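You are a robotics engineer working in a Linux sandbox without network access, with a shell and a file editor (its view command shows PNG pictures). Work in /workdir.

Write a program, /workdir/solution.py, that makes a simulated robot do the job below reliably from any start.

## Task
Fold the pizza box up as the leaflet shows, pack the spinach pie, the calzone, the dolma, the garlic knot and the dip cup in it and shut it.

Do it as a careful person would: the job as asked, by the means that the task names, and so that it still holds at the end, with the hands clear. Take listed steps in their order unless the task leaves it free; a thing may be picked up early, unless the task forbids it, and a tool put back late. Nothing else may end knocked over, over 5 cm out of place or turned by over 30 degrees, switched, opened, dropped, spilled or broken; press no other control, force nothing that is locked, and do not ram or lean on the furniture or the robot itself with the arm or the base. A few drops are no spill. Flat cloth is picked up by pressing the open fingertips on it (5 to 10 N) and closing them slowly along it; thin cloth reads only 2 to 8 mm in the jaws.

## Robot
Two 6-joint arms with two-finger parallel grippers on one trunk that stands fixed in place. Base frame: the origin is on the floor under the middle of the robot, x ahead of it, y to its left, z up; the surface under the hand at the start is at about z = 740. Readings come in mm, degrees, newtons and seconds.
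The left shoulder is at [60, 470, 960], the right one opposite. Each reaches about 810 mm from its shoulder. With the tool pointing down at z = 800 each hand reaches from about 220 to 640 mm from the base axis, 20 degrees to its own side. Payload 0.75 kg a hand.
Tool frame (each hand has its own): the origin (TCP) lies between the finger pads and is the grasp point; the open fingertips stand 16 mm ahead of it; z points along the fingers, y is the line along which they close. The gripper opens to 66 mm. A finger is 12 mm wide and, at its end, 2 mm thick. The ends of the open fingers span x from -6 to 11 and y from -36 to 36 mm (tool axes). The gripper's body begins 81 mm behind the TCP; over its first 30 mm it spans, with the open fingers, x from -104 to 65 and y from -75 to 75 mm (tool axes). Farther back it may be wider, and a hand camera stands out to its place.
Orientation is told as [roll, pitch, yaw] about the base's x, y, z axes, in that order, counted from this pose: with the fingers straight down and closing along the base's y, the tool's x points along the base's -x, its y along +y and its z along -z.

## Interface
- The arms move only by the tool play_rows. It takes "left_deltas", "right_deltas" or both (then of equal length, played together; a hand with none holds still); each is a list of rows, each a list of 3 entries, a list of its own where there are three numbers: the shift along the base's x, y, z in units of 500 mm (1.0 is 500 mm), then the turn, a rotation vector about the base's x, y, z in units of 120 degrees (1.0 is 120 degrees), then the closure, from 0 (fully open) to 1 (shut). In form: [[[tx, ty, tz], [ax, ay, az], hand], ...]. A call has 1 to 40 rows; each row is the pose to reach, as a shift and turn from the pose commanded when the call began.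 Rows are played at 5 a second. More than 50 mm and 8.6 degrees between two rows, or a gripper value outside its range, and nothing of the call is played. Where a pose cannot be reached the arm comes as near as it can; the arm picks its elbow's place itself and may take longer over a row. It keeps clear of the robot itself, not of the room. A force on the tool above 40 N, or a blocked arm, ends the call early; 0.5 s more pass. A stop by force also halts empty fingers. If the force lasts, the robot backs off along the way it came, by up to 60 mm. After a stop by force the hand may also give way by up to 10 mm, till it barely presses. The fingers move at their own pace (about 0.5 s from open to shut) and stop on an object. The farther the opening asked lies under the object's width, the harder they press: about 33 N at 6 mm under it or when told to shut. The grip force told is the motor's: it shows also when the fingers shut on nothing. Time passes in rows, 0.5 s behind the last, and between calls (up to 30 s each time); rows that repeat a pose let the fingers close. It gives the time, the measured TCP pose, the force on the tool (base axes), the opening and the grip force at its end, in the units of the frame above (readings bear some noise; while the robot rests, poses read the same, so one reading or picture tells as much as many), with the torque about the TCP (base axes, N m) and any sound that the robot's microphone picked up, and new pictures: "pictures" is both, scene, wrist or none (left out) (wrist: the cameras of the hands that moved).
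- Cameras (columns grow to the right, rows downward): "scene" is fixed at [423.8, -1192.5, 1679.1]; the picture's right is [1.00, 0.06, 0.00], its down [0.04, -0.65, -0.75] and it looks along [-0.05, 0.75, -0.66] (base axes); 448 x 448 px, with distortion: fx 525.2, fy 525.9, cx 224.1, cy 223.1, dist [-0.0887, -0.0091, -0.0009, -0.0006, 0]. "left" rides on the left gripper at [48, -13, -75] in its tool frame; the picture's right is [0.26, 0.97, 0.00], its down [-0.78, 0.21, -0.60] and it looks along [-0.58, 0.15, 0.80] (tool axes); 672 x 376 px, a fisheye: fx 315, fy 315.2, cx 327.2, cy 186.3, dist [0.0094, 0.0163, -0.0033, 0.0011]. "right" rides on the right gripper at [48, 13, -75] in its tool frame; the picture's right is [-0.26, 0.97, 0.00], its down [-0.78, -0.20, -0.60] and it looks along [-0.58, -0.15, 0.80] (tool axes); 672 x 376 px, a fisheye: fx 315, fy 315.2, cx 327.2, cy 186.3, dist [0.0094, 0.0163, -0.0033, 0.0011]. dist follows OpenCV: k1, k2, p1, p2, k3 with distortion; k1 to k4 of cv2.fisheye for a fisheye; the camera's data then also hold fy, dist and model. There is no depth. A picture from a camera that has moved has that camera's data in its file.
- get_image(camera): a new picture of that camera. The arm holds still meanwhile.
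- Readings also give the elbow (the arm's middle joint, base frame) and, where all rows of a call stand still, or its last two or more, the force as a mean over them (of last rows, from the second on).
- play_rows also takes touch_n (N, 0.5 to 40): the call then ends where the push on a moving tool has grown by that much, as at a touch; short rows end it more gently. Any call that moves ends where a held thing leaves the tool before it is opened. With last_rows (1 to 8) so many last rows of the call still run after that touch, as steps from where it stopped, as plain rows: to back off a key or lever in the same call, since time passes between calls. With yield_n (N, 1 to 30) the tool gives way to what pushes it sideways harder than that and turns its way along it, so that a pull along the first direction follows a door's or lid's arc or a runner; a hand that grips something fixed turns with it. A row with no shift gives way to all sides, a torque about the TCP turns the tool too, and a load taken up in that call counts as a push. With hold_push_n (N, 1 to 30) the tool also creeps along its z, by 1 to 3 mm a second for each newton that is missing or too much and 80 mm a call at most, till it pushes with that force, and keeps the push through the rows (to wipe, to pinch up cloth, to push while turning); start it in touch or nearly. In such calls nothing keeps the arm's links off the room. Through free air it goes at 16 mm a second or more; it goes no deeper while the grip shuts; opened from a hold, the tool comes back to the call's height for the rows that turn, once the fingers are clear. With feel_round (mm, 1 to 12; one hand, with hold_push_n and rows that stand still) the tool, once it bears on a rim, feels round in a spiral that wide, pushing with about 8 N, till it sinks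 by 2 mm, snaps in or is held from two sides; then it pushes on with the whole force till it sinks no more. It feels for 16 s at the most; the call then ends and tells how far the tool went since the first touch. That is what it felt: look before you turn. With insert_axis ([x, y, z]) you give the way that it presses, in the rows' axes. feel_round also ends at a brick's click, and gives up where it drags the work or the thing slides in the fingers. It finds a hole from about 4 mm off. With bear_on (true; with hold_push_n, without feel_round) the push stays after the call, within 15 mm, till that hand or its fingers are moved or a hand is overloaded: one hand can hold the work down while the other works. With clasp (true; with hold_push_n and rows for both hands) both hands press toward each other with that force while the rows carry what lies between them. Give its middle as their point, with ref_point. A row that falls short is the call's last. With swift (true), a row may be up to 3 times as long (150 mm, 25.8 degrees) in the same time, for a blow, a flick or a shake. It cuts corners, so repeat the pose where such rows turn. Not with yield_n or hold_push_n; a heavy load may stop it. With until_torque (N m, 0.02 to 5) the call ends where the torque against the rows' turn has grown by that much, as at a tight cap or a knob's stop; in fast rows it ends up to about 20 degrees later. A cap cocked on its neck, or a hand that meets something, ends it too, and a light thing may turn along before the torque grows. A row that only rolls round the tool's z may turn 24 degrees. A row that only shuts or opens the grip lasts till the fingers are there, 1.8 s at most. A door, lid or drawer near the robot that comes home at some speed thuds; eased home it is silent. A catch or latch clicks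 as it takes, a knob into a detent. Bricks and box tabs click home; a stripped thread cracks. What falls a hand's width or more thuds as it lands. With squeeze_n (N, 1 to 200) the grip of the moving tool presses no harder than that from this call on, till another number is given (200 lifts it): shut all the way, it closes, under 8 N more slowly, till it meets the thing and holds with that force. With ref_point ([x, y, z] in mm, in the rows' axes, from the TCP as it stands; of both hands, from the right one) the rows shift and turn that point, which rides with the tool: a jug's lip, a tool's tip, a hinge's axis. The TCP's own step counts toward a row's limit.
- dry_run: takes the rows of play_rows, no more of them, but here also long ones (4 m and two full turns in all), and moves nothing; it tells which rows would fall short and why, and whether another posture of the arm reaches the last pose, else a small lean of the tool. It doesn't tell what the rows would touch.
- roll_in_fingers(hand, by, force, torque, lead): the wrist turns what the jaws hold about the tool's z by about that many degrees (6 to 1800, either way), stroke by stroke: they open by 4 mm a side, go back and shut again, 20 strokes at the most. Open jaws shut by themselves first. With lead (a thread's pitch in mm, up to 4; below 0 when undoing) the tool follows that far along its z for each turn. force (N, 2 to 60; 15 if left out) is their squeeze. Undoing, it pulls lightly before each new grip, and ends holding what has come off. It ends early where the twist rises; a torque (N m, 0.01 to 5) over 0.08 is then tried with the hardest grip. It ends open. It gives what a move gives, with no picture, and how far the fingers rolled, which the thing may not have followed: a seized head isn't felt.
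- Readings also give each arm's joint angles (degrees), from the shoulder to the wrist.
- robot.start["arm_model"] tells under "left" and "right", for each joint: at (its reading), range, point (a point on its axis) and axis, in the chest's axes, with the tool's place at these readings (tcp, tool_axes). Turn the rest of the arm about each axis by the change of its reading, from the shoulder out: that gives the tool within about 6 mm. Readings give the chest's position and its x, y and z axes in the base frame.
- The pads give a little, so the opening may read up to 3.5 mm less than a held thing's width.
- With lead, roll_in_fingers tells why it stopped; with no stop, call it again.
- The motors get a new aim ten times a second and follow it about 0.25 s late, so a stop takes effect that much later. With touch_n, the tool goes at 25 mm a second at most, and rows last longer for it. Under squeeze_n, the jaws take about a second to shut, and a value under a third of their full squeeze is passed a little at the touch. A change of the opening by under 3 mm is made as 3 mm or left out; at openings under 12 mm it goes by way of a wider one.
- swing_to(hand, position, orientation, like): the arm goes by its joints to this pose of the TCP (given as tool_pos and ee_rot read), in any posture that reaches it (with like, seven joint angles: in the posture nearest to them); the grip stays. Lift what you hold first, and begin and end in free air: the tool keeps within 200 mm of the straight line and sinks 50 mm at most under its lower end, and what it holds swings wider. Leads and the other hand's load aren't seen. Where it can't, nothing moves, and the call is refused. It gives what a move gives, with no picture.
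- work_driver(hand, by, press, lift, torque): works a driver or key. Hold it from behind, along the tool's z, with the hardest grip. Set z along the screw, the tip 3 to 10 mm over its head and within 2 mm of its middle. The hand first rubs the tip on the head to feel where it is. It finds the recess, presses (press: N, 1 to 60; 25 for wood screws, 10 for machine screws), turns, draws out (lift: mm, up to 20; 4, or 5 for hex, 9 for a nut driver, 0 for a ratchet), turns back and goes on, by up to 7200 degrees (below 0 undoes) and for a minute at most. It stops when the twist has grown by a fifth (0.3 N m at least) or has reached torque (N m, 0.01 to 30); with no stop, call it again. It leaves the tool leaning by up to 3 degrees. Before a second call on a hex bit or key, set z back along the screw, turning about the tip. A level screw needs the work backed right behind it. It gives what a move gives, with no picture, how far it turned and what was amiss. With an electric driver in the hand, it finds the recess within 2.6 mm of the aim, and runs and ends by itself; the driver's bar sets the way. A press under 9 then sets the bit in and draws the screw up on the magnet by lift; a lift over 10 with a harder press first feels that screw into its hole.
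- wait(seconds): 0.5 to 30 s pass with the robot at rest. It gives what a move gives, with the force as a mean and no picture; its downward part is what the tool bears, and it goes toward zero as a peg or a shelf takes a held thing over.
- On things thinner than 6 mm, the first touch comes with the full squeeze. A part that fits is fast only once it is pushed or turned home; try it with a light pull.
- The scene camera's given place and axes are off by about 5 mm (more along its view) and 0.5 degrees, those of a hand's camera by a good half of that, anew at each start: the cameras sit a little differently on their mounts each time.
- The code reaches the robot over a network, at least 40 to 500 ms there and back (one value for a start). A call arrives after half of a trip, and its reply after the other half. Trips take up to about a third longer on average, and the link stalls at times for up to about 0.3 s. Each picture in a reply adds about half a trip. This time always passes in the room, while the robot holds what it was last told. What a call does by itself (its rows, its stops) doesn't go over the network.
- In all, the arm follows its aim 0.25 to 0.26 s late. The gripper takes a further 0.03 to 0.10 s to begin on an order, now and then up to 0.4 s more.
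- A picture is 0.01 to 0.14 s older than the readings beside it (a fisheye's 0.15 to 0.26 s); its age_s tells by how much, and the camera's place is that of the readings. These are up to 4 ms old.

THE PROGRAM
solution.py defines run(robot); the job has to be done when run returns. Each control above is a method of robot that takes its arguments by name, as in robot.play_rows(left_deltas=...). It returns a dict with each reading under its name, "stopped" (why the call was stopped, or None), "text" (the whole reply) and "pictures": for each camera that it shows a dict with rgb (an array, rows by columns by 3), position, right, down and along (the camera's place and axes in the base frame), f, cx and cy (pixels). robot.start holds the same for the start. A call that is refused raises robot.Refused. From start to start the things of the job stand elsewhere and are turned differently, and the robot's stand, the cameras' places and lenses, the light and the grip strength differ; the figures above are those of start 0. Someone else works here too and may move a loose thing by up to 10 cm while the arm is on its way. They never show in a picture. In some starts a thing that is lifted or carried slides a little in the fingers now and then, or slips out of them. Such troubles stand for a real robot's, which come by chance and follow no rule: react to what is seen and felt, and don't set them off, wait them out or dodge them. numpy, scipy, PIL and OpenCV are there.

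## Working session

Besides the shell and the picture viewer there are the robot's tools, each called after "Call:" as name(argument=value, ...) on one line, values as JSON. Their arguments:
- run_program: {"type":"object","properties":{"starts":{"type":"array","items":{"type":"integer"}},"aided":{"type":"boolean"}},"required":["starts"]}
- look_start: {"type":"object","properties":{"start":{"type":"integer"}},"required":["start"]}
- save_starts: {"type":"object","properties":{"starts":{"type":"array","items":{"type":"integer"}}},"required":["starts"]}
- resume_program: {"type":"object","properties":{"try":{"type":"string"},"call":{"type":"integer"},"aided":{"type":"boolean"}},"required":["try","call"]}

Start 0 reads:
time: 0.0
left_tool_pos: [337.2, 101.2, 974.5]
left_ee_rot: [0.7, 0.7, -0.2]
left_wrist_force: [-1.0, -0.8, 0.1]
left_wrist_torque: [0.02, 0.01, -0.01]
left_width: 66.0
left_gripper_force: 0.0
left_joint angles: [53.0, 22.0, 0.0, 75.9, 0.2, 83.0, 52.7]
left_elbow: [161.1, 335.8, 1216.0]
right_tool_pos: [315.9, -156.9, 1071.1]
right_ee_rot: [-0.6, 0.5, 0.2]
right_wrist_force: [0.4, 0.8, 0.0]
right_wrist_torque: [0.02, 0.05, -0.03]
right_width: 66.0
right_gripper_force: 0.1
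right_joint angles: [50.7, 9.5, 0.0, 75.7, 0.1, 95.6, 50.4]
right_elbow: [129.0, -386.1, 1246.2]
chest position: [-0.1, -0.0, 960.1]
chest axes: [[1.0, -0.0002, 0.0], [0.0002, 1.0, 0.0], [0.0, 0.0, 1.0]]
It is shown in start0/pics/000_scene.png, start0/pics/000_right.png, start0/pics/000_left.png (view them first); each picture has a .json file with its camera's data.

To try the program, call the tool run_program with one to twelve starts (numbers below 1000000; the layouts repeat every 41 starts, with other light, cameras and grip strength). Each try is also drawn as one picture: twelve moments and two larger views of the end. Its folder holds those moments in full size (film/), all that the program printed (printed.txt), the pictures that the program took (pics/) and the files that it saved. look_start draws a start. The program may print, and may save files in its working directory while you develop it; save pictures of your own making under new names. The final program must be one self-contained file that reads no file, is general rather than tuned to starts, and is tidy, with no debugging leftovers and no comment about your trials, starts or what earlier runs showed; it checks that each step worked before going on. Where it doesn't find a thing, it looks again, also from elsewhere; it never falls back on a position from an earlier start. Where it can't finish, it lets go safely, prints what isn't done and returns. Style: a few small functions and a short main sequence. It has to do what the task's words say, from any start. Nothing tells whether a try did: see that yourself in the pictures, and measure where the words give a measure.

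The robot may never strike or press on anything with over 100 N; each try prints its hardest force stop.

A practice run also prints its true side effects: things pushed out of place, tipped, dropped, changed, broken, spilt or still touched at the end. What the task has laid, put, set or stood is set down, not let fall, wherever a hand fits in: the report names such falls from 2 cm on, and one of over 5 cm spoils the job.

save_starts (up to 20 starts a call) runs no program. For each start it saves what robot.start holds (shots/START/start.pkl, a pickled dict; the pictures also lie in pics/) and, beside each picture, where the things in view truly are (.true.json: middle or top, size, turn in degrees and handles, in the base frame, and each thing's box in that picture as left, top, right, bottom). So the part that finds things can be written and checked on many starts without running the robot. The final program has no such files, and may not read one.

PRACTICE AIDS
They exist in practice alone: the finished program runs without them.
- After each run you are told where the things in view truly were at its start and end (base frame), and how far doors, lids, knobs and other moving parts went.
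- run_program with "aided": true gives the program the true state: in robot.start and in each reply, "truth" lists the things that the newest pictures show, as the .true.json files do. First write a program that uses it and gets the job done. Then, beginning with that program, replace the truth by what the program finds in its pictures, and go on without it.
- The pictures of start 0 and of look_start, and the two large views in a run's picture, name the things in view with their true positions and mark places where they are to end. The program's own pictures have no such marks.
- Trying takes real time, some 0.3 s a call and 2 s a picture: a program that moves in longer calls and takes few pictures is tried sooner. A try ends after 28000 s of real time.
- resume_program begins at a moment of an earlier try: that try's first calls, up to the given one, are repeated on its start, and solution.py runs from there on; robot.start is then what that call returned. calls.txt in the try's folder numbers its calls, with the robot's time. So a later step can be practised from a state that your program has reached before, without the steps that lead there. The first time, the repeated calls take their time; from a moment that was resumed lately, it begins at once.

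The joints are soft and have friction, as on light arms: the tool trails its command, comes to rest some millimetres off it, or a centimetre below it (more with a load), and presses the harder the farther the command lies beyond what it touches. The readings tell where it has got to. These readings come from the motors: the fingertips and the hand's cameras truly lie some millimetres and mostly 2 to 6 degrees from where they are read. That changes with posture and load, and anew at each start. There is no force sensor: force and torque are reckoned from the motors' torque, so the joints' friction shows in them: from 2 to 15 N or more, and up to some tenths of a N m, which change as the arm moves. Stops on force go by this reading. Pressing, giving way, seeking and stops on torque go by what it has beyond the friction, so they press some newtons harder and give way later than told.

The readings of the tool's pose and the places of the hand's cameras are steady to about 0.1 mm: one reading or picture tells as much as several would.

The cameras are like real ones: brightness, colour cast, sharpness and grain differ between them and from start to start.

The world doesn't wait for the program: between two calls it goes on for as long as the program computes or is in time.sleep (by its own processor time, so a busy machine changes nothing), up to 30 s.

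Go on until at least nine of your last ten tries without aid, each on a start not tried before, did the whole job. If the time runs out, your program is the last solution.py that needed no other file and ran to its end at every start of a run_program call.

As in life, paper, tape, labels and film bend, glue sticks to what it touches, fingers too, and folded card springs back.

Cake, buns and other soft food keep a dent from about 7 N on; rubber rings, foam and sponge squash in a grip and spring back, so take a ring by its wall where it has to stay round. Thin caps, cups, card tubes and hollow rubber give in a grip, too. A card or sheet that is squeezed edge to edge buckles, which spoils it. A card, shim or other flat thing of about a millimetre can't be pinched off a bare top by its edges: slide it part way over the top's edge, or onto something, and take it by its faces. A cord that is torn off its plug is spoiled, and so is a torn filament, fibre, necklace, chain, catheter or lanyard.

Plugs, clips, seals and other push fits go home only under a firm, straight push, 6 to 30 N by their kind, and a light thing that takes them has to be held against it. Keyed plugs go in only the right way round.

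```bash
cd /workdir; ls -laR . | head -60; cat start0/pics/*.json; nproc; free -g
```

```text
.:
total 16
drwxr-xr-x  4 agent agent 4096 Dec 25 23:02 .
drwxr-xr-x 22 root  root  4096 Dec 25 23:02 ..
drwxr-xr-x  2 agent agent 4096 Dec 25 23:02 pics
drwxr-xr-x  3 agent agent 4096 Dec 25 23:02 start0

./pics:
total 8
drwxr-xr-x 2 agent agent 4096 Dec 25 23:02 .
drwxr-xr-x 4 agent agent 4096 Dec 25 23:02 ..

./start0:
total 12
drwxr-xr-x 3 agent agent 4096 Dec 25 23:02 .
drwxr-xr-x 4 agent agent 4096 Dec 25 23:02 ..
drwxr-xr-x 2 agent agent 4096 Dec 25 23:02 pics

./start0/pics:
total 916
drwxr-xr-x 2 agent agent   4096 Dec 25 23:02 .
drwxr-xr-x 3 agent agent   4096 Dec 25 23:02 ..
-rw-r--r-- 1 agent agent    270 Jan  1  1970 000_left.json
-rw-r--r-- 1 agent agent 284016 Jan  1  1970 000_left.png
-rw-r--r-- 1 agent agent    274 Jan  1  1970 000_right.json
-rw-r--r-- 1 agent agent 355058 Jan  1  1970 000_right.png
-rw-r--r-- 1 agent agent    276 Jan  1  1970 000_scene.json
-rw-r--r-- 1 agent agent 271402 Jan  1  1970 000_scene.png
{"position": [290.3, 86.8, 1051.0], "right": [-0.2524, 0.9675, 0.0144], "down": [0.7834, 0.1956, 0.5899], "along": [0.568, 0.1602, -0.8074], "f": 315.0, "cx": 327.2, "cy": 186.3, "fy": 315.2, "dist": [0.0094, 0.0163, -0.0033, 0.0011], "model": "fisheye", "age_s": 0.182}{"position": [268.2, -144.4, 1146.3], "right": [0.2517, 0.9677, -0.0131], "down": [0.7823, -0.1954, 0.5915], "along": [0.5698, -0.159, -0.8062], "f": 315.0, "cx": 327.2, "cy": 186.3, "fy": 315.2, "dist": [0.0094, 0.0163, -0.0033, 0.0011], "model": "fisheye", "age_s": 0.236}{"position": [423.8, -1192.5, 1679.1], "right": [0.9979, 0.0649, 0.0], "down": [0.0426, -0.6548, -0.7546], "along": [-0.049, 0.753, -0.6561], "f": 525.2, "cx": 224.1, "cy": 223.1, "fy": 525.9, "dist": [-0.0887, -0.0091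, -0.0009, -0.0006, 0], "model": "radial", "age_s": 0.039}2
               total        used        free      shared  buff/cache   available
Mem:               3           0           3           0           0           3
Swap:              0           0           0
```

View /workdir/start0/pics/000_scene.png

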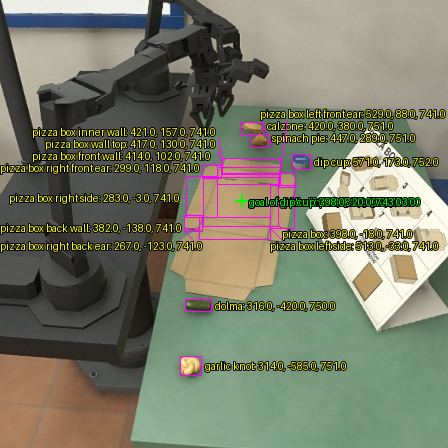

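View /workdir/start0/pics/000_left.png

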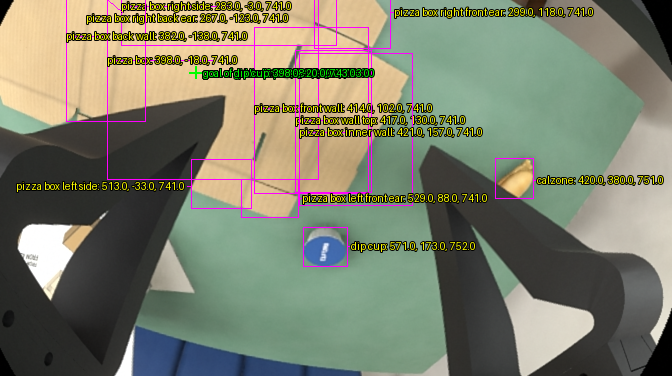

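View /workdir/start0/pics/000_right.png

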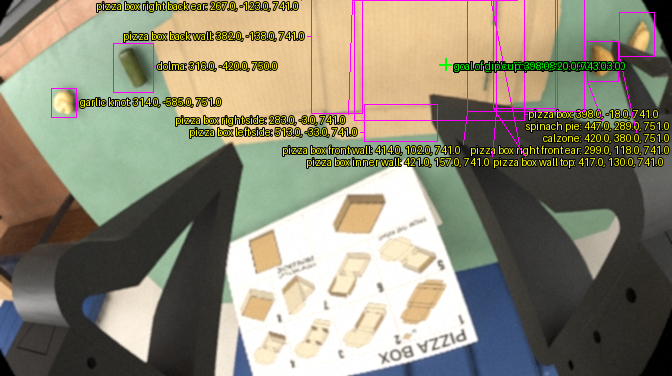

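Call:
save_starts(starts=[0,1,2,3,4,5,6,7,8,9,10,11,12,13,14,15,16,17,18,19])

```text
shots/0: start.pkl, pics/000_scene.true.json, pics/000_right.true.json, pics/000_left.true.json
shots/1: start.pkl, pics/000_scene.true.json, pics/000_right.true.json, pics/000_left.true.json
shots/2: start.pkl, pics/000_scene.true.json, pics/000_right.true.json, pics/000_left.true.json
shots/3: start.pkl, pics/000_scene.true.json, pics/000_right.true.json, pics/000_left.true.json
shots/4: start.pkl, pics/000_scene.true.json, pics/000_right.true.json, pics/000_left.true.json
shots/5: start.pkl, pics/000_scene.true.json, pics/000_right.true.json, pics/000_left.true.json
shots/6: start.pkl, pics/000_scene.true.json, pics/000_right.true.json, pics/000_left.true.json
shots/7: start.pkl, pics/000_scene.true.json, pics/000_right.true.json, pics/000_left.true.json
shots/8: start.pkl, pics/000_scene.true.json, pics/000_right.true.json, pics/000_left.true.json
shots/9: start.pkl, pics/000_scene.true.json, pics/000_right.true.json, pics/000_left.true.json
shots/10: start.pkl, pics/000_scene.true.json, pics/000_right.true.json, pics/000_left.true.json
shots/11: start.pkl, pics/000_scene.true.json, pics/000_right.true.json, pics/000_left.true.json
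shots/12: start.pkl, pics/000_scene.true.json, pics/000_right.true.json, pics/000_left.true.json
shots/13: start.pkl, pics/000_scene.true.json, pics/000_right.true.json, pics/000_left.true.json
shots/14: start.pkl, pics/000_scene.true.json, pics/000_right.true.json, pics/000_left.true.json
shots/15: start.pkl, pics/000_scene.true.json, pics/000_right.true.json, pics/000_left.true.json
shots/16: start.pkl, pics/000_scene.true.json, pics/000_right.true.json, pics/000_left.true.json
shots/17: start.pkl, pics/000_scene.true.json, pics/000_right.true.json, pics/000_left.true.json
shots/18: start.pkl, pics/000_scene.true.json, pics/000_right.true.json, pics/000_left.true.json
shots/19: start.pkl, pics/000_scene.true.json, pics/000_right.true.json, pics/000_left.true.json
```

Call:
look_start(start=1)

```text
time: 0.0
left_tool_pos: [348.9, 229.4, 1010.6]
left_ee_rot: [0.6, 0.7, -0.2]
left_wrist_force: [1.0, 0.0, 0.2]
left_wrist_torque: [0.0, 0.01, -0.04]
left_width: 66.1
left_gripper_force: 0.0
left_joint angles: [39.8, 4.4, 0.0, 94.1, 0.0, 82.4, 39.6]
left_elbow: [123.1, 417.1, 1254.9]
right_tool_pos: [392.6, -138.5, 973.7]
right_ee_rot: [-0.7, 0.7, 0.2]
right_wrist_force: [0.0, -0.2, 0.0]
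right_wrist_torque: [0.0, -0.02, 0.04]
right_width: 66.1
right_gripper_force: 0.0
right_joint angles: [44.9, 23.7, 0.0, 73.4, 0.0, 83.8, 44.6]
right_elbow: [184.1, -345.9, 1210.9]
chest position: [0.1, -0.2, 960.0]
chest axes: [[1.0, -0.0002, 0.0], [0.0002, 1.0, 0.0], [0.0, 0.0, 1.0]]
pictures: runs/002_start1/pics/000_scene.png, runs/002_start1/pics/000_right.png, runs/002_start1/pics/000_left.png
```

```bash
cd /workdir; cat shots/0/pics/000_scene.true.json | python3 -m json.tool --compact | head -c 8000; echo; python3 -c "
import pickle
d=pickle.load(open('shots/0/start.pkl','rb'))
for k,v in d.items():
    if k=='pictures':
        for c,p in v.items(): print(c,{a:(b if a!='rgb' else b.shape) for a,b in p.items()})
    else: print(k,v)
"; python3 -V; pip list 2>/dev/null
```

```text
{"time_s":0.0,"things":[{"name":"pizza box","centre":[398.0,-18.0,741.0],"size":[183.0,193.0,3.0],"yaw":173.0,"tilt":0,"foot_top_z":[740.0,743.0],"box":[203,177,278,226]},{"name":"spinach pie","centre":[447.0,289.0,751.0],"size":[64.0,46.0,22.0],"yaw":-113.0,"tilt":0,"foot_top_z":[740.0,762.0],"box":[251,134,268,147]},{"name":"pizza box inside","top":[398.0,-20.0,743.0],"size":[156.0,156.0],"yaw":173.0},{"name":"calzone","centre":[420.0,380.0,751.0],"size":[80.0,41.0,22.0],"yaw":-29.0,"tilt":0,"foot_top_z":[740.0,762.0],"box":[240,122,263,134]},{"name":"dolma","centre":[316.0,-420.0,750.0],"size":[58.0,24.0,21.0],"yaw":179.0,"tilt":0,"foot_top_z":[740.0,761.0],"box":[185,299,211,311]},{"name":"garlic knot","centre":[314.0,-585.0,751.0],"size":[41.0,41.0,23.0],"yaw":-111.0,"tilt":0,"foot_top_z":[740.0,763.0],"box":[180,356,201,375]},{"name":"dip cup","centre":[571.0,173.0,752.0],"size":[54.0,54.0,24.0],"yaw":-172.0,"tilt":0,"foot_top_z":[740.0,764.0],"box":[292,154,310,169]},{"name":"pizza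 box right front ear","centre":[299.0,118.0,741.0],"handles":[[306.0,140.0,741.0]],"moves":"turns","axis":[0.99,-0.13,0.0],"pivot":[294.0,89.0,741.0],"now":-0.0,"shut_open":[90.0,0.0],"box":[202,165,221,178]},{"name":"pizza box front wall","centre":[414.0,102.0,741.0],"moves":"turns","axis":[0.99,-0.13,0.0],"pivot":[411.0,78.0,741.0],"now":-0.0,"shut_open":[90.0,0.0],"box":[217,167,280,184]},{"name":"pizza box wall top","centre":[417.0,130.0,741.0],"moves":"turns","axis":[0.99,-0.13,0.0],"pivot":[417.0,126.0,741.0],"now":-0.0,"shut_open":[90.0,0.0],"box":[222,167,280,174]},{"name":"pizza box inner wall","centre":[421.0,157.0,741.0],"handles":[[423.0,173.0,741.0]],"moves":"turns","axis":[0.99,-0.13,0.0],"pivot":[418.0,133.0,741.0],"now":0.0,"shut_open":[90.0,0.0],"box":[222,158,280,173]},{"name":"pizza box right side","centre":[283.0,-3.0,741.0],"moves":"turns","axis":[0.13,0.99,0.0],"pivot":[307.0,-6.0,741.0],"now":0.0,"shut_open":[90.0,0.0],"box":[186,176,217,217]},{"name":"pizza box left front ear","centre":[529.0,88.0,741.0],"handles":[[522.0,112.0,741.0]],"moves":"turns","axis":[0.99,-0.13,0.0],"pivot":[526.0,59.0,741.0],"now":-0.0,"shut_open":[90.0,0.0],"box":[279,173,295,187]},{"name":"pizza box left side","centre":[513.0,-33.0,741.0],"moves":"turns","axis":[-0.13,-0.99,0.0],"pivot":[489.0,-30.0,741.0],"now":0.0,"shut_open":[90.0,0.0],"box":[270,185,294,228]},{"name":"pizza box right back ear","centre":[267.0,-123.0,741.0],"handles":[[269.0,-144.0,741.0]],"moves":"turns","axis":[-0.99,0.13,0.0],"pivot":[270.0,-95.0,741.0],"now":0.0,"shut_open":[90.0,0.0],"box":[184,215,202,231]},{"name":"pizza box back wall","centre":[382.0,-138.0,741.0],"moves":"turns","axis":[-0.99,0.13,0.0],"pivot":[386.0,-114.0,741.0],"now":-0.0,"shut_open":[90.0,0.0],"box":[199,217,270,239]}]}

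stopped None
text time: 0.0
left_tool_pos: [337.2, 101.2, 974.5]
left_ee_rot: [0.7, 0.7, -0.2]
left_wrist_force: [-1.0, -0.8, 0.1]
left_wrist_torque: [0.02, 0.01, -0.01]
left_width: 66.0
left_gripper_force: 0.0
left_joint angles: [53.0, 22.0, 0.0, 75.9, 0.2, 83.0, 52.7]
left_elbow: [161.1, 335.8, 1216.0]
right_tool_pos: [315.9, -156.9, 1071.1]
right_ee_rot: [-0.6, 0.5, 0.2]
right_wrist_force: [0.4, 0.8, 0.0]
right_wrist_torque: [0.02, 0.05, -0.03]
right_width: 66.0
right_gripper_force: 0.1
right_joint angles: [50.7, 9.5, 0.0, 75.7, 0.1, 95.6, 50.4]
right_elbow: [129.0, -386.1, 1246.2]
chest position: [-0.1, -0.0, 960.1]
chest axes: [[1.0, -0.0002, 0.0], [0.0002, 1.0, 0.0], [0.0, 0.0, 1.0]]
time 0.0
left_tool_pos [337.2, 101.2, 974.5]
left_ee_rot [0.7, 0.7, -0.2]
left_wrist_force [-1.0, -0.8, 0.1]
left_wrist_torque [0.02, 0.01, -0.01]
left_width 66.0
left_gripper_force 0.0
left_joint angles [53.0, 22.0, 0.0, 75.9, 0.2, 83.0, 52.7]
left_elbow [161.1, 335.8, 1216.0]
right_tool_pos [315.9, -156.9, 1071.1]
right_ee_rot [-0.6, 0.5, 0.2]
right_wrist_force [0.4, 0.8, 0.0]
right_wrist_torque [0.02, 0.05, -0.03]
right_width 66.0
right_gripper_force 0.1
right_joint angles [50.7, 9.5, 0.0, 75.7, 0.1, 95.6, 50.4]
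right_elbow [129.0, -386.1, 1246.2]
chest position [-0.1, -0.0, 960.1]
chest axes [[1.0, -0.0002, 0.0], [0.0002, 1.0, 0.0], [0.0, 0.0, 1.0]]
scene {'position': array([  423.8, -1192.5,  1679.1]), 'right': array([0.9979, 0.0649, 0.    ]), 'down': array([ 0.0426, -0.6548, -0.7546]), 'along': array([-0.049 ,  0.753 , -0.6561]), 'f': 525.2, 'cx': 224.1, 'cy': 223.1, 'fy': 525.9, 'dist': array([-0.0887, -0.0091, -0.0009, -0.0006,  0.    ]), 'model': 'radial', 'age_s': 0.039, 'rgb': (448, 448, 3)}
right {'position': array([ 268.2, -144.4, 1146.3]), 'right': array([ 0.2517,  0.9677, -0.0131]), 'down': array([ 0.7823, -0.1954,  0.5915]), 'along': array([ 0.5698, -0.159 , -0.8062]), 'f': 315.0, 'cx': 327.2, 'cy': 186.3, 'fy': 315.2, 'dist': array([ 0.0094,  0.0163, -0.0033,  0.0011]), 'model': 'fisheye', 'age_s': 0.236, 'rgb': (376, 672, 3)}
left {'position': array([ 290.3,   86.8, 1051. ]), 'right': array([-0.2524,  0.9675,  0.0144]), 'down': array([0.7834, 0.1956, 0.5899]), 'along': array([ 0.568 ,  0.1602, -0.8074]), 'f': 315.0, 'cx': 327.2, 'cy': 186.3, 'fy': 315.2, 'dist': array([ 0.0094,  0.0163, -0.0033,  0.0011]), 'model': 'fisheye', 'age_s': 0.182, 'rgb': (376, 672, 3)}
arm_model {'left': {'at': [52.99, 22.03, 0.0, 75.92, 0.17, 83.04, 52.73], 'range': [[-175.0, 175.0], [-104.0, 70.0], [0.0, 0.0], [2.0, 178.0], [-175.0, 175.0], [-105.0, 126.0], [-175.0, 175.0]], 'point': [[60.0, 470.0, -48.0], [60.0, 470.0, 0.0], [60.0, 470.0, 0.0], [161.0, 336.1, 255.8], [280.2, 177.9, 228.1], [339.8, 98.8, 214.2], [338.4, 100.1, 109.5]], 'axis': [[0.0, 0.0, -1.0], [0.7986, 0.6019, 0.0], [0.0, 0.0, 0.0], [0.7986, 0.6019, 0.0], [-0.5961, 0.7909, 0.1384], [0.7983, 0.6022, -0.003], [0.0129, -0.0121, 0.9998]], 'slides': [False, False, False, False, False, False, False], 'tcp': [337.3, 101.2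, 14.5], 'tool_axes': [[-0.9999, 0.0033, 0.0121], [0.0034, 0.9999, 0.012], [-0.0121, 0.0121, -0.9999]]}, 'right': {'at': [50.72, 9.52, 0.0, 75.72, 0.07, 95.6, 50.43], 'range': [[-175.0, 175.0], [-104.0, 70.0], [0.0, 0.0], [2.0, 178.0], [-175.0, 175.0], [-105.0, 126.0], [-175.0, 175.0]], 'point': [[60.0, -470.0, -48.0], [60.0, -470.0, 0.0], [60.0, -470.0, 0.0], [128.6, -386.1, 286.0], [254.8, -231.8, 302.6], [317.9, -154.7, 310.9], [316.8, -155.8, 206.2]], 'axis': [[0.0, 0.0, 1.0], [-0.7741, 0.6331, 0.0], [0.0, 0.0, 0.0], [-0.7741, 0.6331, 0.0], [0.6309, 0.7714, 0.083], [-0.7742, 0.633, 0.0012], [-0.0102, -0.0105, -0.9999]], 'slides': [False, False, False, False, False, False, False], 'tcp': [315.9, -156.8, 111.2], 'tool_axes': [[-0.9999, -0.0045, 0.0095], [-0.0046, 0.9999, -0.0105], [-0.0094, -0.0105, -0.9999]]}}
Python 3.13.15
```

View /workdir/runs/002_start1/pics/000_scene.png

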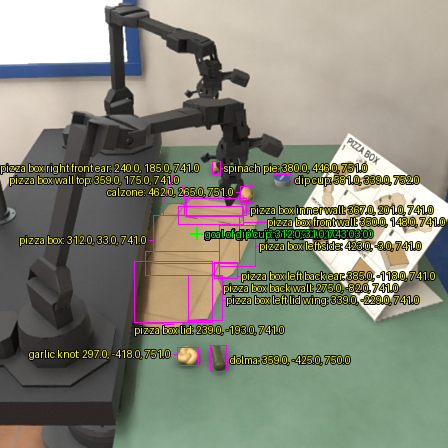

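Call:
save_starts(starts=[20,21,22,23,24,25,26,27,28,29,30,31,32,33,34,35,36,37,38,39])

```text
shots/20: start.pkl, pics/000_scene.true.json, pics/000_right.true.json, pics/000_left.true.json
shots/21: start.pkl, pics/000_scene.true.json, pics/000_right.true.json, pics/000_left.true.json
shots/22: start.pkl, pics/000_scene.true.json, pics/000_right.true.json, pics/000_left.true.json
shots/23: start.pkl, pics/000_scene.true.json, pics/000_right.true.json, pics/000_left.true.json
shots/24: start.pkl, pics/000_scene.true.json, pics/000_right.true.json, pics/000_left.true.json
shots/25: start.pkl, pics/000_scene.true.json, pics/000_right.true.json, pics/000_left.true.json
shots/26: start.pkl, pics/000_scene.true.json, pics/000_right.true.json, pics/000_left.true.json
shots/27: start.pkl, pics/000_scene.true.json, pics/000_right.true.json, pics/000_left.true.json
shots/28: start.pkl, pics/000_scene.true.json, pics/000_right.true.json, pics/000_left.true.json
shots/29: start.pkl, pics/000_scene.true.json, pics/000_right.true.json, pics/000_left.true.json
shots/30: start.pkl, pics/000_scene.true.json, pics/000_right.true.json, pics/000_left.true.json
shots/31: start.pkl, pics/000_scene.true.json, pics/000_right.true.json, pics/000_left.true.json
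shots/32: start.pkl, pics/000_scene.true.json, pics/000_right.true.json, pics/000_left.true.json
shots/33: start.pkl, pics/000_scene.true.json, pics/000_right.true.json, pics/000_left.true.json
shots/34: start.pkl, pics/000_scene.true.json, pics/000_right.true.json, pics/000_left.true.json
shots/35: start.pkl, pics/000_scene.true.json, pics/000_right.true.json, pics/000_left.true.json
shots/36: start.pkl, pics/000_scene.true.json, pics/000_right.true.json, pics/000_left.true.json
shots/37: start.pkl, pics/000_scene.true.json, pics/000_right.true.json, pics/000_left.true.json
shots/38: start.pkl, pics/000_scene.true.json, pics/000_right.true.json, pics/000_left.true.json
shots/39: start.pkl, pics/000_scene.true.json, pics/000_right.true.json, pics/000_left.true.json
```

```bash
cd /workdir; mkdir -p dev; cat > dev/stat.py <<'E'
import json,glob,pickle,numpy as np
from PIL import Image
names=set()
for s in range(40):
    T={}
    for c in ['scene','left','right']:
        for t in json.load(open(f'shots/{s}/pics/000_{c}.true.json'))['things']:
            T.setdefault(t['name'],t)
    names|=set(T)
    b=T['pizza box']
    d=pickle.load(open(f'shots/{s}/start.pkl','rb'))
    print(s,b['centre'],b['size'],b['yaw'],T.get('pizza box inside',{}).get('size'),'|',*[(n[:3],[int(x) for x in T[n]['centre'][:2]],[int(x) for x in T[n]['size']],int(T[n]['yaw'])) for n in ['spinach pie','calzone','dolma','garlic knot','dip cup'] if n in T], d['pictures']['scene']['position'])
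print(names)
ims=[pickle.load(open(f'shots/{s}/start.pkl','rb'))['pictures']['scene']['rgb'] for s in range(40)]
for k in range(4):
    a=ims[k*12:k*12+12]
    while len(a)<12:a.append(np.zeros_like(a[0]))
    Image.fromarray(np.vstack([np.hstack(a[i*4:i*4+4]) for i in range(3)])).save(f'dev/scenes{k}.png')
E
mv dev/stat.py dev/st.py; python3 dev/st.py
```

```text
0 [398.0, -18.0, 741.0] [183.0, 193.0, 3.0] 173.0 [156.0, 156.0] | ('spi', [447, 289], [64, 46, 22], -113) ('cal', [420, 380], [80, 41, 22], -29) ('dol', [316, -420], [58, 24, 21], 179) ('gar', [314, -585], [41, 41, 23], -111) ('dip', [571, 173], [54, 54, 24], -172) [  423.8 -1192.5  1679.1]
1 [312.0, 33.0, 741.0] [183.0, 193.0, 3.0] 162.0 [156.0, 156.0] | ('spi', [380, 446], [64, 46, 22], -88) ('cal', [462, 265], [80, 41, 22], -83) ('dol', [359, -425], [58, 24, 21], -80) ('gar', [297, -418], [41, 41, 23], 87) ('dip', [581, 339], [54, 54, 24], 62) [  344.8 -1203.6  1573.3]
2 [424.0, -93.0, 741.0] [183.0, 193.0, 3.0] 10.0 [156.0, 156.0] | ('spi', [465, 349], [64, 46, 22], 19) ('cal', [365, 438], [80, 41, 22], -133) ('dol', [399, -416], [58, 24, 21], 166) ('gar', [533, -368], [41, 41, 23], -11) ('dip', [581, 284], [54, 54, 24], 60) [ 154.5 -834.  1389. ]
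3 [338.0, 74.0, 741.0] [183.0, 193.0, 3.0] 153.0 [156.0, 156.0] | ('spi', [271, 463], [64, 46, 22], 150) ('cal', [409, 364], [80, 41, 22], -114) ('dol', [362, -304], [58, 24, 21], 98) ('gar', [426, -322], [41, 41, 23], -26) ('dip', [232, 301], [54, 54, 24], 157) [  72.9 -964.1 1636.9]
4 [497.0, -12.0, 741.0] [183.0, 193.0, 3.0] 174.0 [156.0, 156.0] | ('spi', [268, 309], [64, 46, 22], 115) ('cal', [479, 290], [80, 41, 22], -78) ('dol', [290, -214], [58, 24, 21], 143) ('gar', [360, -486], [41, 41, 23], -120) ('dip', [593, 306], [54, 54, 24], -98) [-291.  -973.  1604.6]
5 [358.0, 68.0, 741.0] [183.0, 193.0, 3.0] 157.0 [156.0, 156.0] | ('spi', [270, 420], [64, 46, 22], 45) ('cal', [542, 301], [80, 41, 22], -42) ('dol', [322, -383], [58, 24, 21], 168) ('gar', [539, -295], [41, 41, 23], -55) ('dip', [629, 451], [54, 54, 24], -160) [  35.3 -973.8 1766.6]
6 [360.0, 45.0, 741.0] [183.0, 193.0, 3.0] -5.0 [156.0, 156.0] | ('spi', [592, 396], [64, 46, 22], -105) ('cal', [573, 222], [80, 41, 22], -27) ('dol', [286, -213], [58, 24, 21], 4) ('gar', [409, -245], [41, 41, 23], 5) ('dip', [233, 489], [54, 54, 24], 110) [-180.3  599.2 1540.1]
7 [329.0, -4.0, 741.0] [183.0, 193.0, 3.0] -159.0 [156.0, 156.0] | ('spi', [297, 339], [64, 46, 22], -12) ('cal', [447, 321], [80, 41, 22], 36) ('dol', [236, -330], [58, 24, 21], -56) ('gar', [285, -485], [41, 41, 23], 79) ('dip', [531, 201], [54, 54, 24], -20) [-1076.1 -1288.5  2015.6]
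8 [334.0, 168.0, 741.0] [183.0, 193.0, 3.0] 177.0 [156.0, 156.0] | ('spi', [583, 336], [64, 46, 22], 62) ('cal', [314, 450], [80, 41, 22], -105) ('dol', [249, -363], [58, 24, 21], 26) ('gar', [449, -274], [41, 41, 23], 41) ('dip', [557, 116], [54, 54, 24], -94) [ -55.1  717.6 1982.6]
9 [370.0, 154.0, 741.0] [183.0, 193.0, 3.0] -160.0 [156.0, 156.0] | ('spi', [532, 426], [64, 46, 22], -175) ('cal', [293, 472], [80, 41, 22], -37) ('dol', [290, -325], [58, 24, 21], -36) ('gar', [323, -224], [41, 41, 23], -120) ('dip', [679, 319], [54, 54, 24], -134) [-395.4 -759.7 2206.7]
10 [324.0, -11.0, 741.0] [183.0, 193.0, 3.0] -149.0 [156.0, 156.0] | ('spi', [342, 233], [64, 46, 22], -12) ('cal', [482, 317], [80, 41, 22], -69) ('dol', [238, -278], [58, 24, 21], 97) ('gar', [418, -456], [41, 41, 23], -29) ('dip', [504, 146], [54, 54, 24], -90) [-197.7  282.7 1589.6]
11 [434.0, 74.0, 741.0] [183.0, 193.0, 3.0] -161.0 [156.0, 156.0] | ('spi', [351, 392], [64, 46, 22], -57) ('cal', [315, 310], [80, 41, 22], 176) ('dol', [665, -366], [58, 24, 21], -13) ('gar', [357, -465], [41, 41, 23], -100) ('dip', [610, 393], [54, 54, 24], 83) [  403.8 -1013.3  1771.5]
12 [384.0, 61.0, 741.0] [183.0, 193.0, 3.0] -171.0 [156.0, 156.0] | ('spi', [249, 341], [64, 46, 22], -58) ('cal', [626, 306], [80, 41, 22], 12) ('dol', [325, -419], [58, 24, 21], 70) ('gar', [259, -406], [41, 41, 23], 44) ('dip', [492, 283], [54, 54, 24], -177) [ -602.8 -1279.5  1445.2]
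13 [450.0, 120.0, 741.0] [183.0, 193.0, 3.0] 159.0 [156.0, 156.0] | ('spi', [388, 413], [64, 46, 22], -156) ('cal', [539, 420], [80, 41, 22], 38) ('dol', [263, -266], [58, 24, 21], 171) ('gar', [387, -412], [41, 41, 23], 159) ('dip', [416, 506], [54, 54, 24], -161) [ 147.4 -467.4 1706. ]
14 [260.0, -4.0, 741.0] [183.0, 193.0, 3.0] 163.0 [156.0, 156.0] | ('spi', [329, 370], [64, 46, 22], 160) ('cal', [419, 217], [80, 41, 22], -58) ('dol', [280, -402], [58, 24, 21], -136) ('gar', [334, -511], [41, 41, 23], -165) ('dip', [227, 317], [54, 54, 24], -99) [  65.8 -850.7 1395.8]
15 [378.0, -35.0, 741.0] [183.0, 193.0, 3.0] -148.0 [156.0, 156.0] | ('spi', [311, 402], [64, 46, 22], 125) ('cal', [338, 260], [80, 41, 22], -15) ('dol', [351, -422], [58, 24, 21], -127) ('gar', [265, -296], [41, 41, 23], 60) ('dip', [417, 359], [54, 54, 24], -119) [ -510.  -1578.2  2194. ]
16 [264.0, 84.0, 741.0] [183.0, 193.0, 3.0] 171.0 [156.0, 156.0] | ('spi', [300, 414], [64, 46, 22], 173) ('cal', [526, 278], [80, 41, 22], 51) ('dol', [438, -219], [58, 24, 21], -84) ('gar', [301, -360], [41, 41, 23], 60) ('dip', [436, 434], [54, 54, 24], 51) [ 223.  -593.2 1568.7]
17 [401.0, 27.0, 741.0] [183.0, 193.0, 3.0] 174.0 [156.0, 156.0] | ('spi', [291, 466], [64, 46, 22], 17) ('cal', [441, 393], [80, 41, 22], 115) ('dol', [274, -411], [58, 24, 21], 109) ('gar', [549, -384], [41, 41, 23], 44) ('dip', [644, 393], [54, 54, 24], 50) [  -48.8 -1076.2  1581.2]
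18 [323.0, -1.0, 741.0] [183.0, 193.0, 3.0] -178.0 [156.0, 156.0] | ('spi', [406, 321], [64, 46, 22], -44) ('cal', [240, 374], [80, 41, 22], -152) ('dol', [417, -403], [58, 24, 21], 75) ('gar', [303, -433], [41, 41, 23], 19) ('dip', [542, -91], [54, 54, 24], 115) [ -63.5 -698.6 1972.5]
19 [448.0, 191.0, 741.0] [183.0, 193.0, 3.0] 162.0 [156.0, 156.0] | ('spi', [290, 499], [64, 46, 22], 158) ('cal', [421, 555], [80, 41, 22], 53) ('dol', [439, -359], [58, 24, 21], 106) ('gar', [555, -131], [41, 41, 23], -161) ('dip', [609, 531], [54, 54, 24], 105) [  84.9 -825.6 1997.3]
20 [352.0, 89.0, 741.0] [183.0, 193.0, 3.0] 168.0 [156.0, 156.0] | ('spi', [237, 382], [64, 46, 22], 140) ('cal', [571, 422], [80, 41, 22], 2) ('dol', [272, -393], [58, 24, 21], 149) ('gar', [373, -367], [41, 41, 23], 60) ('dip', [582, 212], [54, 54, 24], -93) [ 182.7 -840.2 1416. ]
21 [402.0, -59.0, 741.0] [183.0, 193.0, 3.0] 12.0 [156.0, 156.0] | ('spi', [604, 326], [64, 46, 22], 136) ('cal', [451, 350], [80, 41, 22], -53) ('dol', [287, -296], [58, 24, 21], 47) ('gar', [240, -199], [41, 41, 23], 43) ('dip', [331, 458], [54, 54, 24], -72) [-105.4 -854.9 2260. ]
22 [337.0, -55.0, 741.0] [183.0, 193.0, 3.0] -150.0 [156.0, 156.0] | ('spi', [256, 244], [64, 46, 22], -11) ('cal', [442, 188], [80, 41, 22], 18) ('dol', [503, -453], [58, 24, 21], 53) ('gar', [320, -520], [41, 41, 23], -42) ('dip', [519, 348], [54, 54, 24], 131) [-320.3  424.3 1371.2]
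23 [337.0, 52.0, 741.0] [183.0, 193.0, 3.0] 178.0 [156.0, 156.0] | ('spi', [243, 362], [64, 46, 22], 65) ('cal', [375, 367], [80, 41, 22], -30) ('dol', [483, -364], [58, 24, 21], 101) ('gar', [281, -408], [41, 41, 23], -11) ('dip', [580, 348], [54, 54, 24], -110) [-174.7 -924.7 2205.4]
24 [338.0, 3.0, 741.0] [183.0, 193.0, 3.0] -176.0 [156.0, 156.0] | ('spi', [594, 204], [64, 46, 22], -177) ('cal', [335, 340], [80, 41, 22], -44) ('dol', [416, -483], [58, 24, 21], -39) ('gar', [267, -501], [41, 41, 23], -155) ('dip', [440, 287], [54, 54, 24], 163) [  41.7 -773.7 1978.1]
25 [426.0, 68.0, 741.0] [183.0, 193.0, 3.0] 158.0 [156.0, 156.0] | ('spi', [421, 341], [64, 46, 22], -143) ('cal', [627, 430], [80, 41, 22], -179) ('dol', [433, -362], [58, 24, 21], 89) ('gar', [570, -272], [41, 41, 23], 126) ('dip', [523, 366], [54, 54, 24], -164) [ 279.9  743.9 1463. ]
26 [344.0, 2.0, 741.0] [183.0, 193.0, 3.0] 171.0 [156.0, 156.0] | ('spi', [369, 322], [64, 46, 22], -104) ('cal', [550, 204], [80, 41, 22], -75) ('dol', [442, -488], [58, 24, 21], 177) ('gar', [518, -376], [41, 41, 23], 139) ('dip', [235, 278], [54, 54, 24], 90) [ 243.1 -841.2 1450.1]
27 [314.0, 44.0, 741.0] [183.0, 193.0, 3.0] -155.0 [156.0, 156.0] | ('spi', [267, 295], [64, 46, 22], 10) ('cal', [512, 81], [80, 41, 22], 38) ('dol', [256, -292], [58, 24, 21], 8) ('gar', [412, -382], [41, 41, 23], -8) ('dip', [487, 334], [54, 54, 24], -73) [ -875.8 -1069.7  2293.2]
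28 [322.0, 146.0, 741.0] [183.0, 193.0, 3.0] -170.0 [156.0, 156.0] | ('spi', [336, 447], [64, 46, 22], -128) ('cal', [476, 452], [80, 41, 22], -85) ('dol', [254, -352], [58, 24, 21], 119) ('gar', [506, -232], [41, 41, 23], 76) ('dip', [505, 256], [54, 54, 24], 21) [  99.8  587.4 1668.3]
29 [388.0, -11.0, 741.0] [183.0, 193.0, 3.0] 175.0 [156.0, 156.0] | ('spi', [248, 216], [64, 46, 22], -130) ('cal', [566, 208], [80, 41, 22], 23) ('dol', [253, -543], [58, 24, 21], 20) ('gar', [547, -352], [41, 41, 23], 61) ('dip', [381, 325], [54, 54, 24], -50) [ 176.1 -435.2 1841.3]
30 [378.0, 35.0, 741.0] [183.0, 193.0, 3.0] 149.0 [156.0, 156.0] | ('spi', [536, 315], [64, 46, 22], -144) ('cal', [355, 295], [80, 41, 22], 27) ('dol', [309, -400], [58, 24, 21], -174) ('gar', [531, -451], [41, 41, 23], 41) ('dip', [330, 426], [54, 54, 24], 33) [ 138.7 -807.5 1452.2]
31 [407.0, 86.0, 741.0] [183.0, 193.0, 3.0] 176.0 [156.0, 156.0] | ('spi', [395, 387], [64, 46, 22], -149) ('cal', [599, 193], [80, 41, 22], 7) ('dol', [425, -387], [58, 24, 21], 177) ('gar', [599, -111], [41, 41, 23], -59) ('dip', [571, 323], [54, 54, 24], -160) [ 144.5  615.1 1519.1]
32 [415.0, -32.0, 741.0] [183.0, 193.0, 3.0] -156.0 [156.0, 156.0] | ('spi', [312, 220], [64, 46, 22], 118) ('cal', [369, 325], [80, 41, 22], 111) ('dol', [430, -466], [58, 24, 21], 68) ('gar', [360, -553], [41, 41, 23], -14) ('dip', [553, 346], [54, 54, 24], 52) [-248.1  433.  1376.9]
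33 [443.0, 191.0, 741.0] [183.0, 193.0, 3.0] 170.0 [156.0, 156.0] | ('spi', [315, 475], [64, 46, 22], 43) ('cal', [546, 439], [80, 41, 22], 0) ('dol', [384, -420], [58, 24, 21], -103) ('gar', [231, -214], [41, 41, 23], -139) ('dip', [408, 469], [54, 54, 24], -92) [-6.0000e-01 -1.0895e+03  2.2232e+03]
34 [384.0, 60.0, 741.0] [183.0, 193.0, 3.0] 177.0 [156.0, 156.0] | ('spi', [269, 304], [64, 46, 22], -170) ('cal', [591, 209], [80, 41, 22], -43) ('dol', [261, -373], [58, 24, 21], -83) ('gar', [397, -371], [41, 41, 23], -9) ('dip', [551, 8], [54, 54, 24], 43) [ 175.6 -727.4 1480.2]
35 [432.0, 37.0, 741.0] [183.0, 193.0, 3.0] -169.0 [156.0, 156.0] | ('spi', [513, 316], [64, 46, 22], 50) ('cal', [289, 290], [80, 41, 22], -180) ('dol', [275, -146], [58, 24, 21], -94) ('gar', [494, -471], [41, 41, 23], -74) ('dip', [633, 118], [54, 54, 24], -116) [ 277.3 -878.5 1360.3]
36 [387.0, 195.0, 741.0] [183.0, 193.0, 3.0] 151.0 [156.0, 156.0] | ('spi', [250, 396], [64, 46, 22], -93) ('cal', [439, 534], [80, 41, 22], -159) ('dol', [264, -273], [58, 24, 21], -73) ('gar', [229, -175], [41, 41, 23], 58) ('dip', [569, 427], [54, 54, 24], -116) [-596.9 -543.2 1519. ]
37 [479.0, 22.0, 741.0] [183.0, 193.0, 3.0] -177.0 [156.0, 156.0] | ('spi', [387, 305], [64, 46, 22], -117) ('cal', [496, 387], [80, 41, 22], 149) ('dol', [331, -353], [58, 24, 21], -76) ('gar', [323, -495], [41, 41, 23], -23) ('dip', [636, 355], [54, 54, 24], -94) [ 393.7 -872.8 1385.7]
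38 [401.0, 27.0, 741.0] [183.0, 193.0, 3.0] -161.0 [156.0, 156.0] | ('spi', [492, 318], [64, 46, 22], -104) ('cal', [256, 261], [80, 41, 22], -56) ('dol', [228, -67], [58, 24, 21], 53) ('gar', [427, -426], [41, 41, 23], 49) ('dip', [362, 352], [54, 54, 24], -66) [-109.4  326.  1644.6]
39 [369.0, 116.0, 741.0] [183.0, 193.0, 3.0] -166.0 [156.0, 156.0] | ('spi', [335, 384], [64, 46, 22], 80) ('cal', [427, 418], [80, 41, 22], -88) ('dol', [513, -297], [58, 24, 21], 20) ('gar', [238, -403], [41, 41, 23], 137) ('dip', [565, 66], [54, 54, 24], 123) [ 149.3  150.8 1807.7]
{'dip cup', 'pizza box left side', 'pizza box right lid wing', 'garlic knot', 'pizza box right side', 'pizza box inner wall', 'pizza box left front ear', 'pizza box back wall', 'dolma', 'pizza box left back ear', 'spinach pie', 'pizza box front wall', 'pizza box', 'pizza box lid', 'pizza box right front ear', 'pizza box right back ear', 'leaflet', 'pizza box lid flap', 'pizza box inside', 'pizza box left lid wing', 'calzone', 'pizza box wall top'}
```

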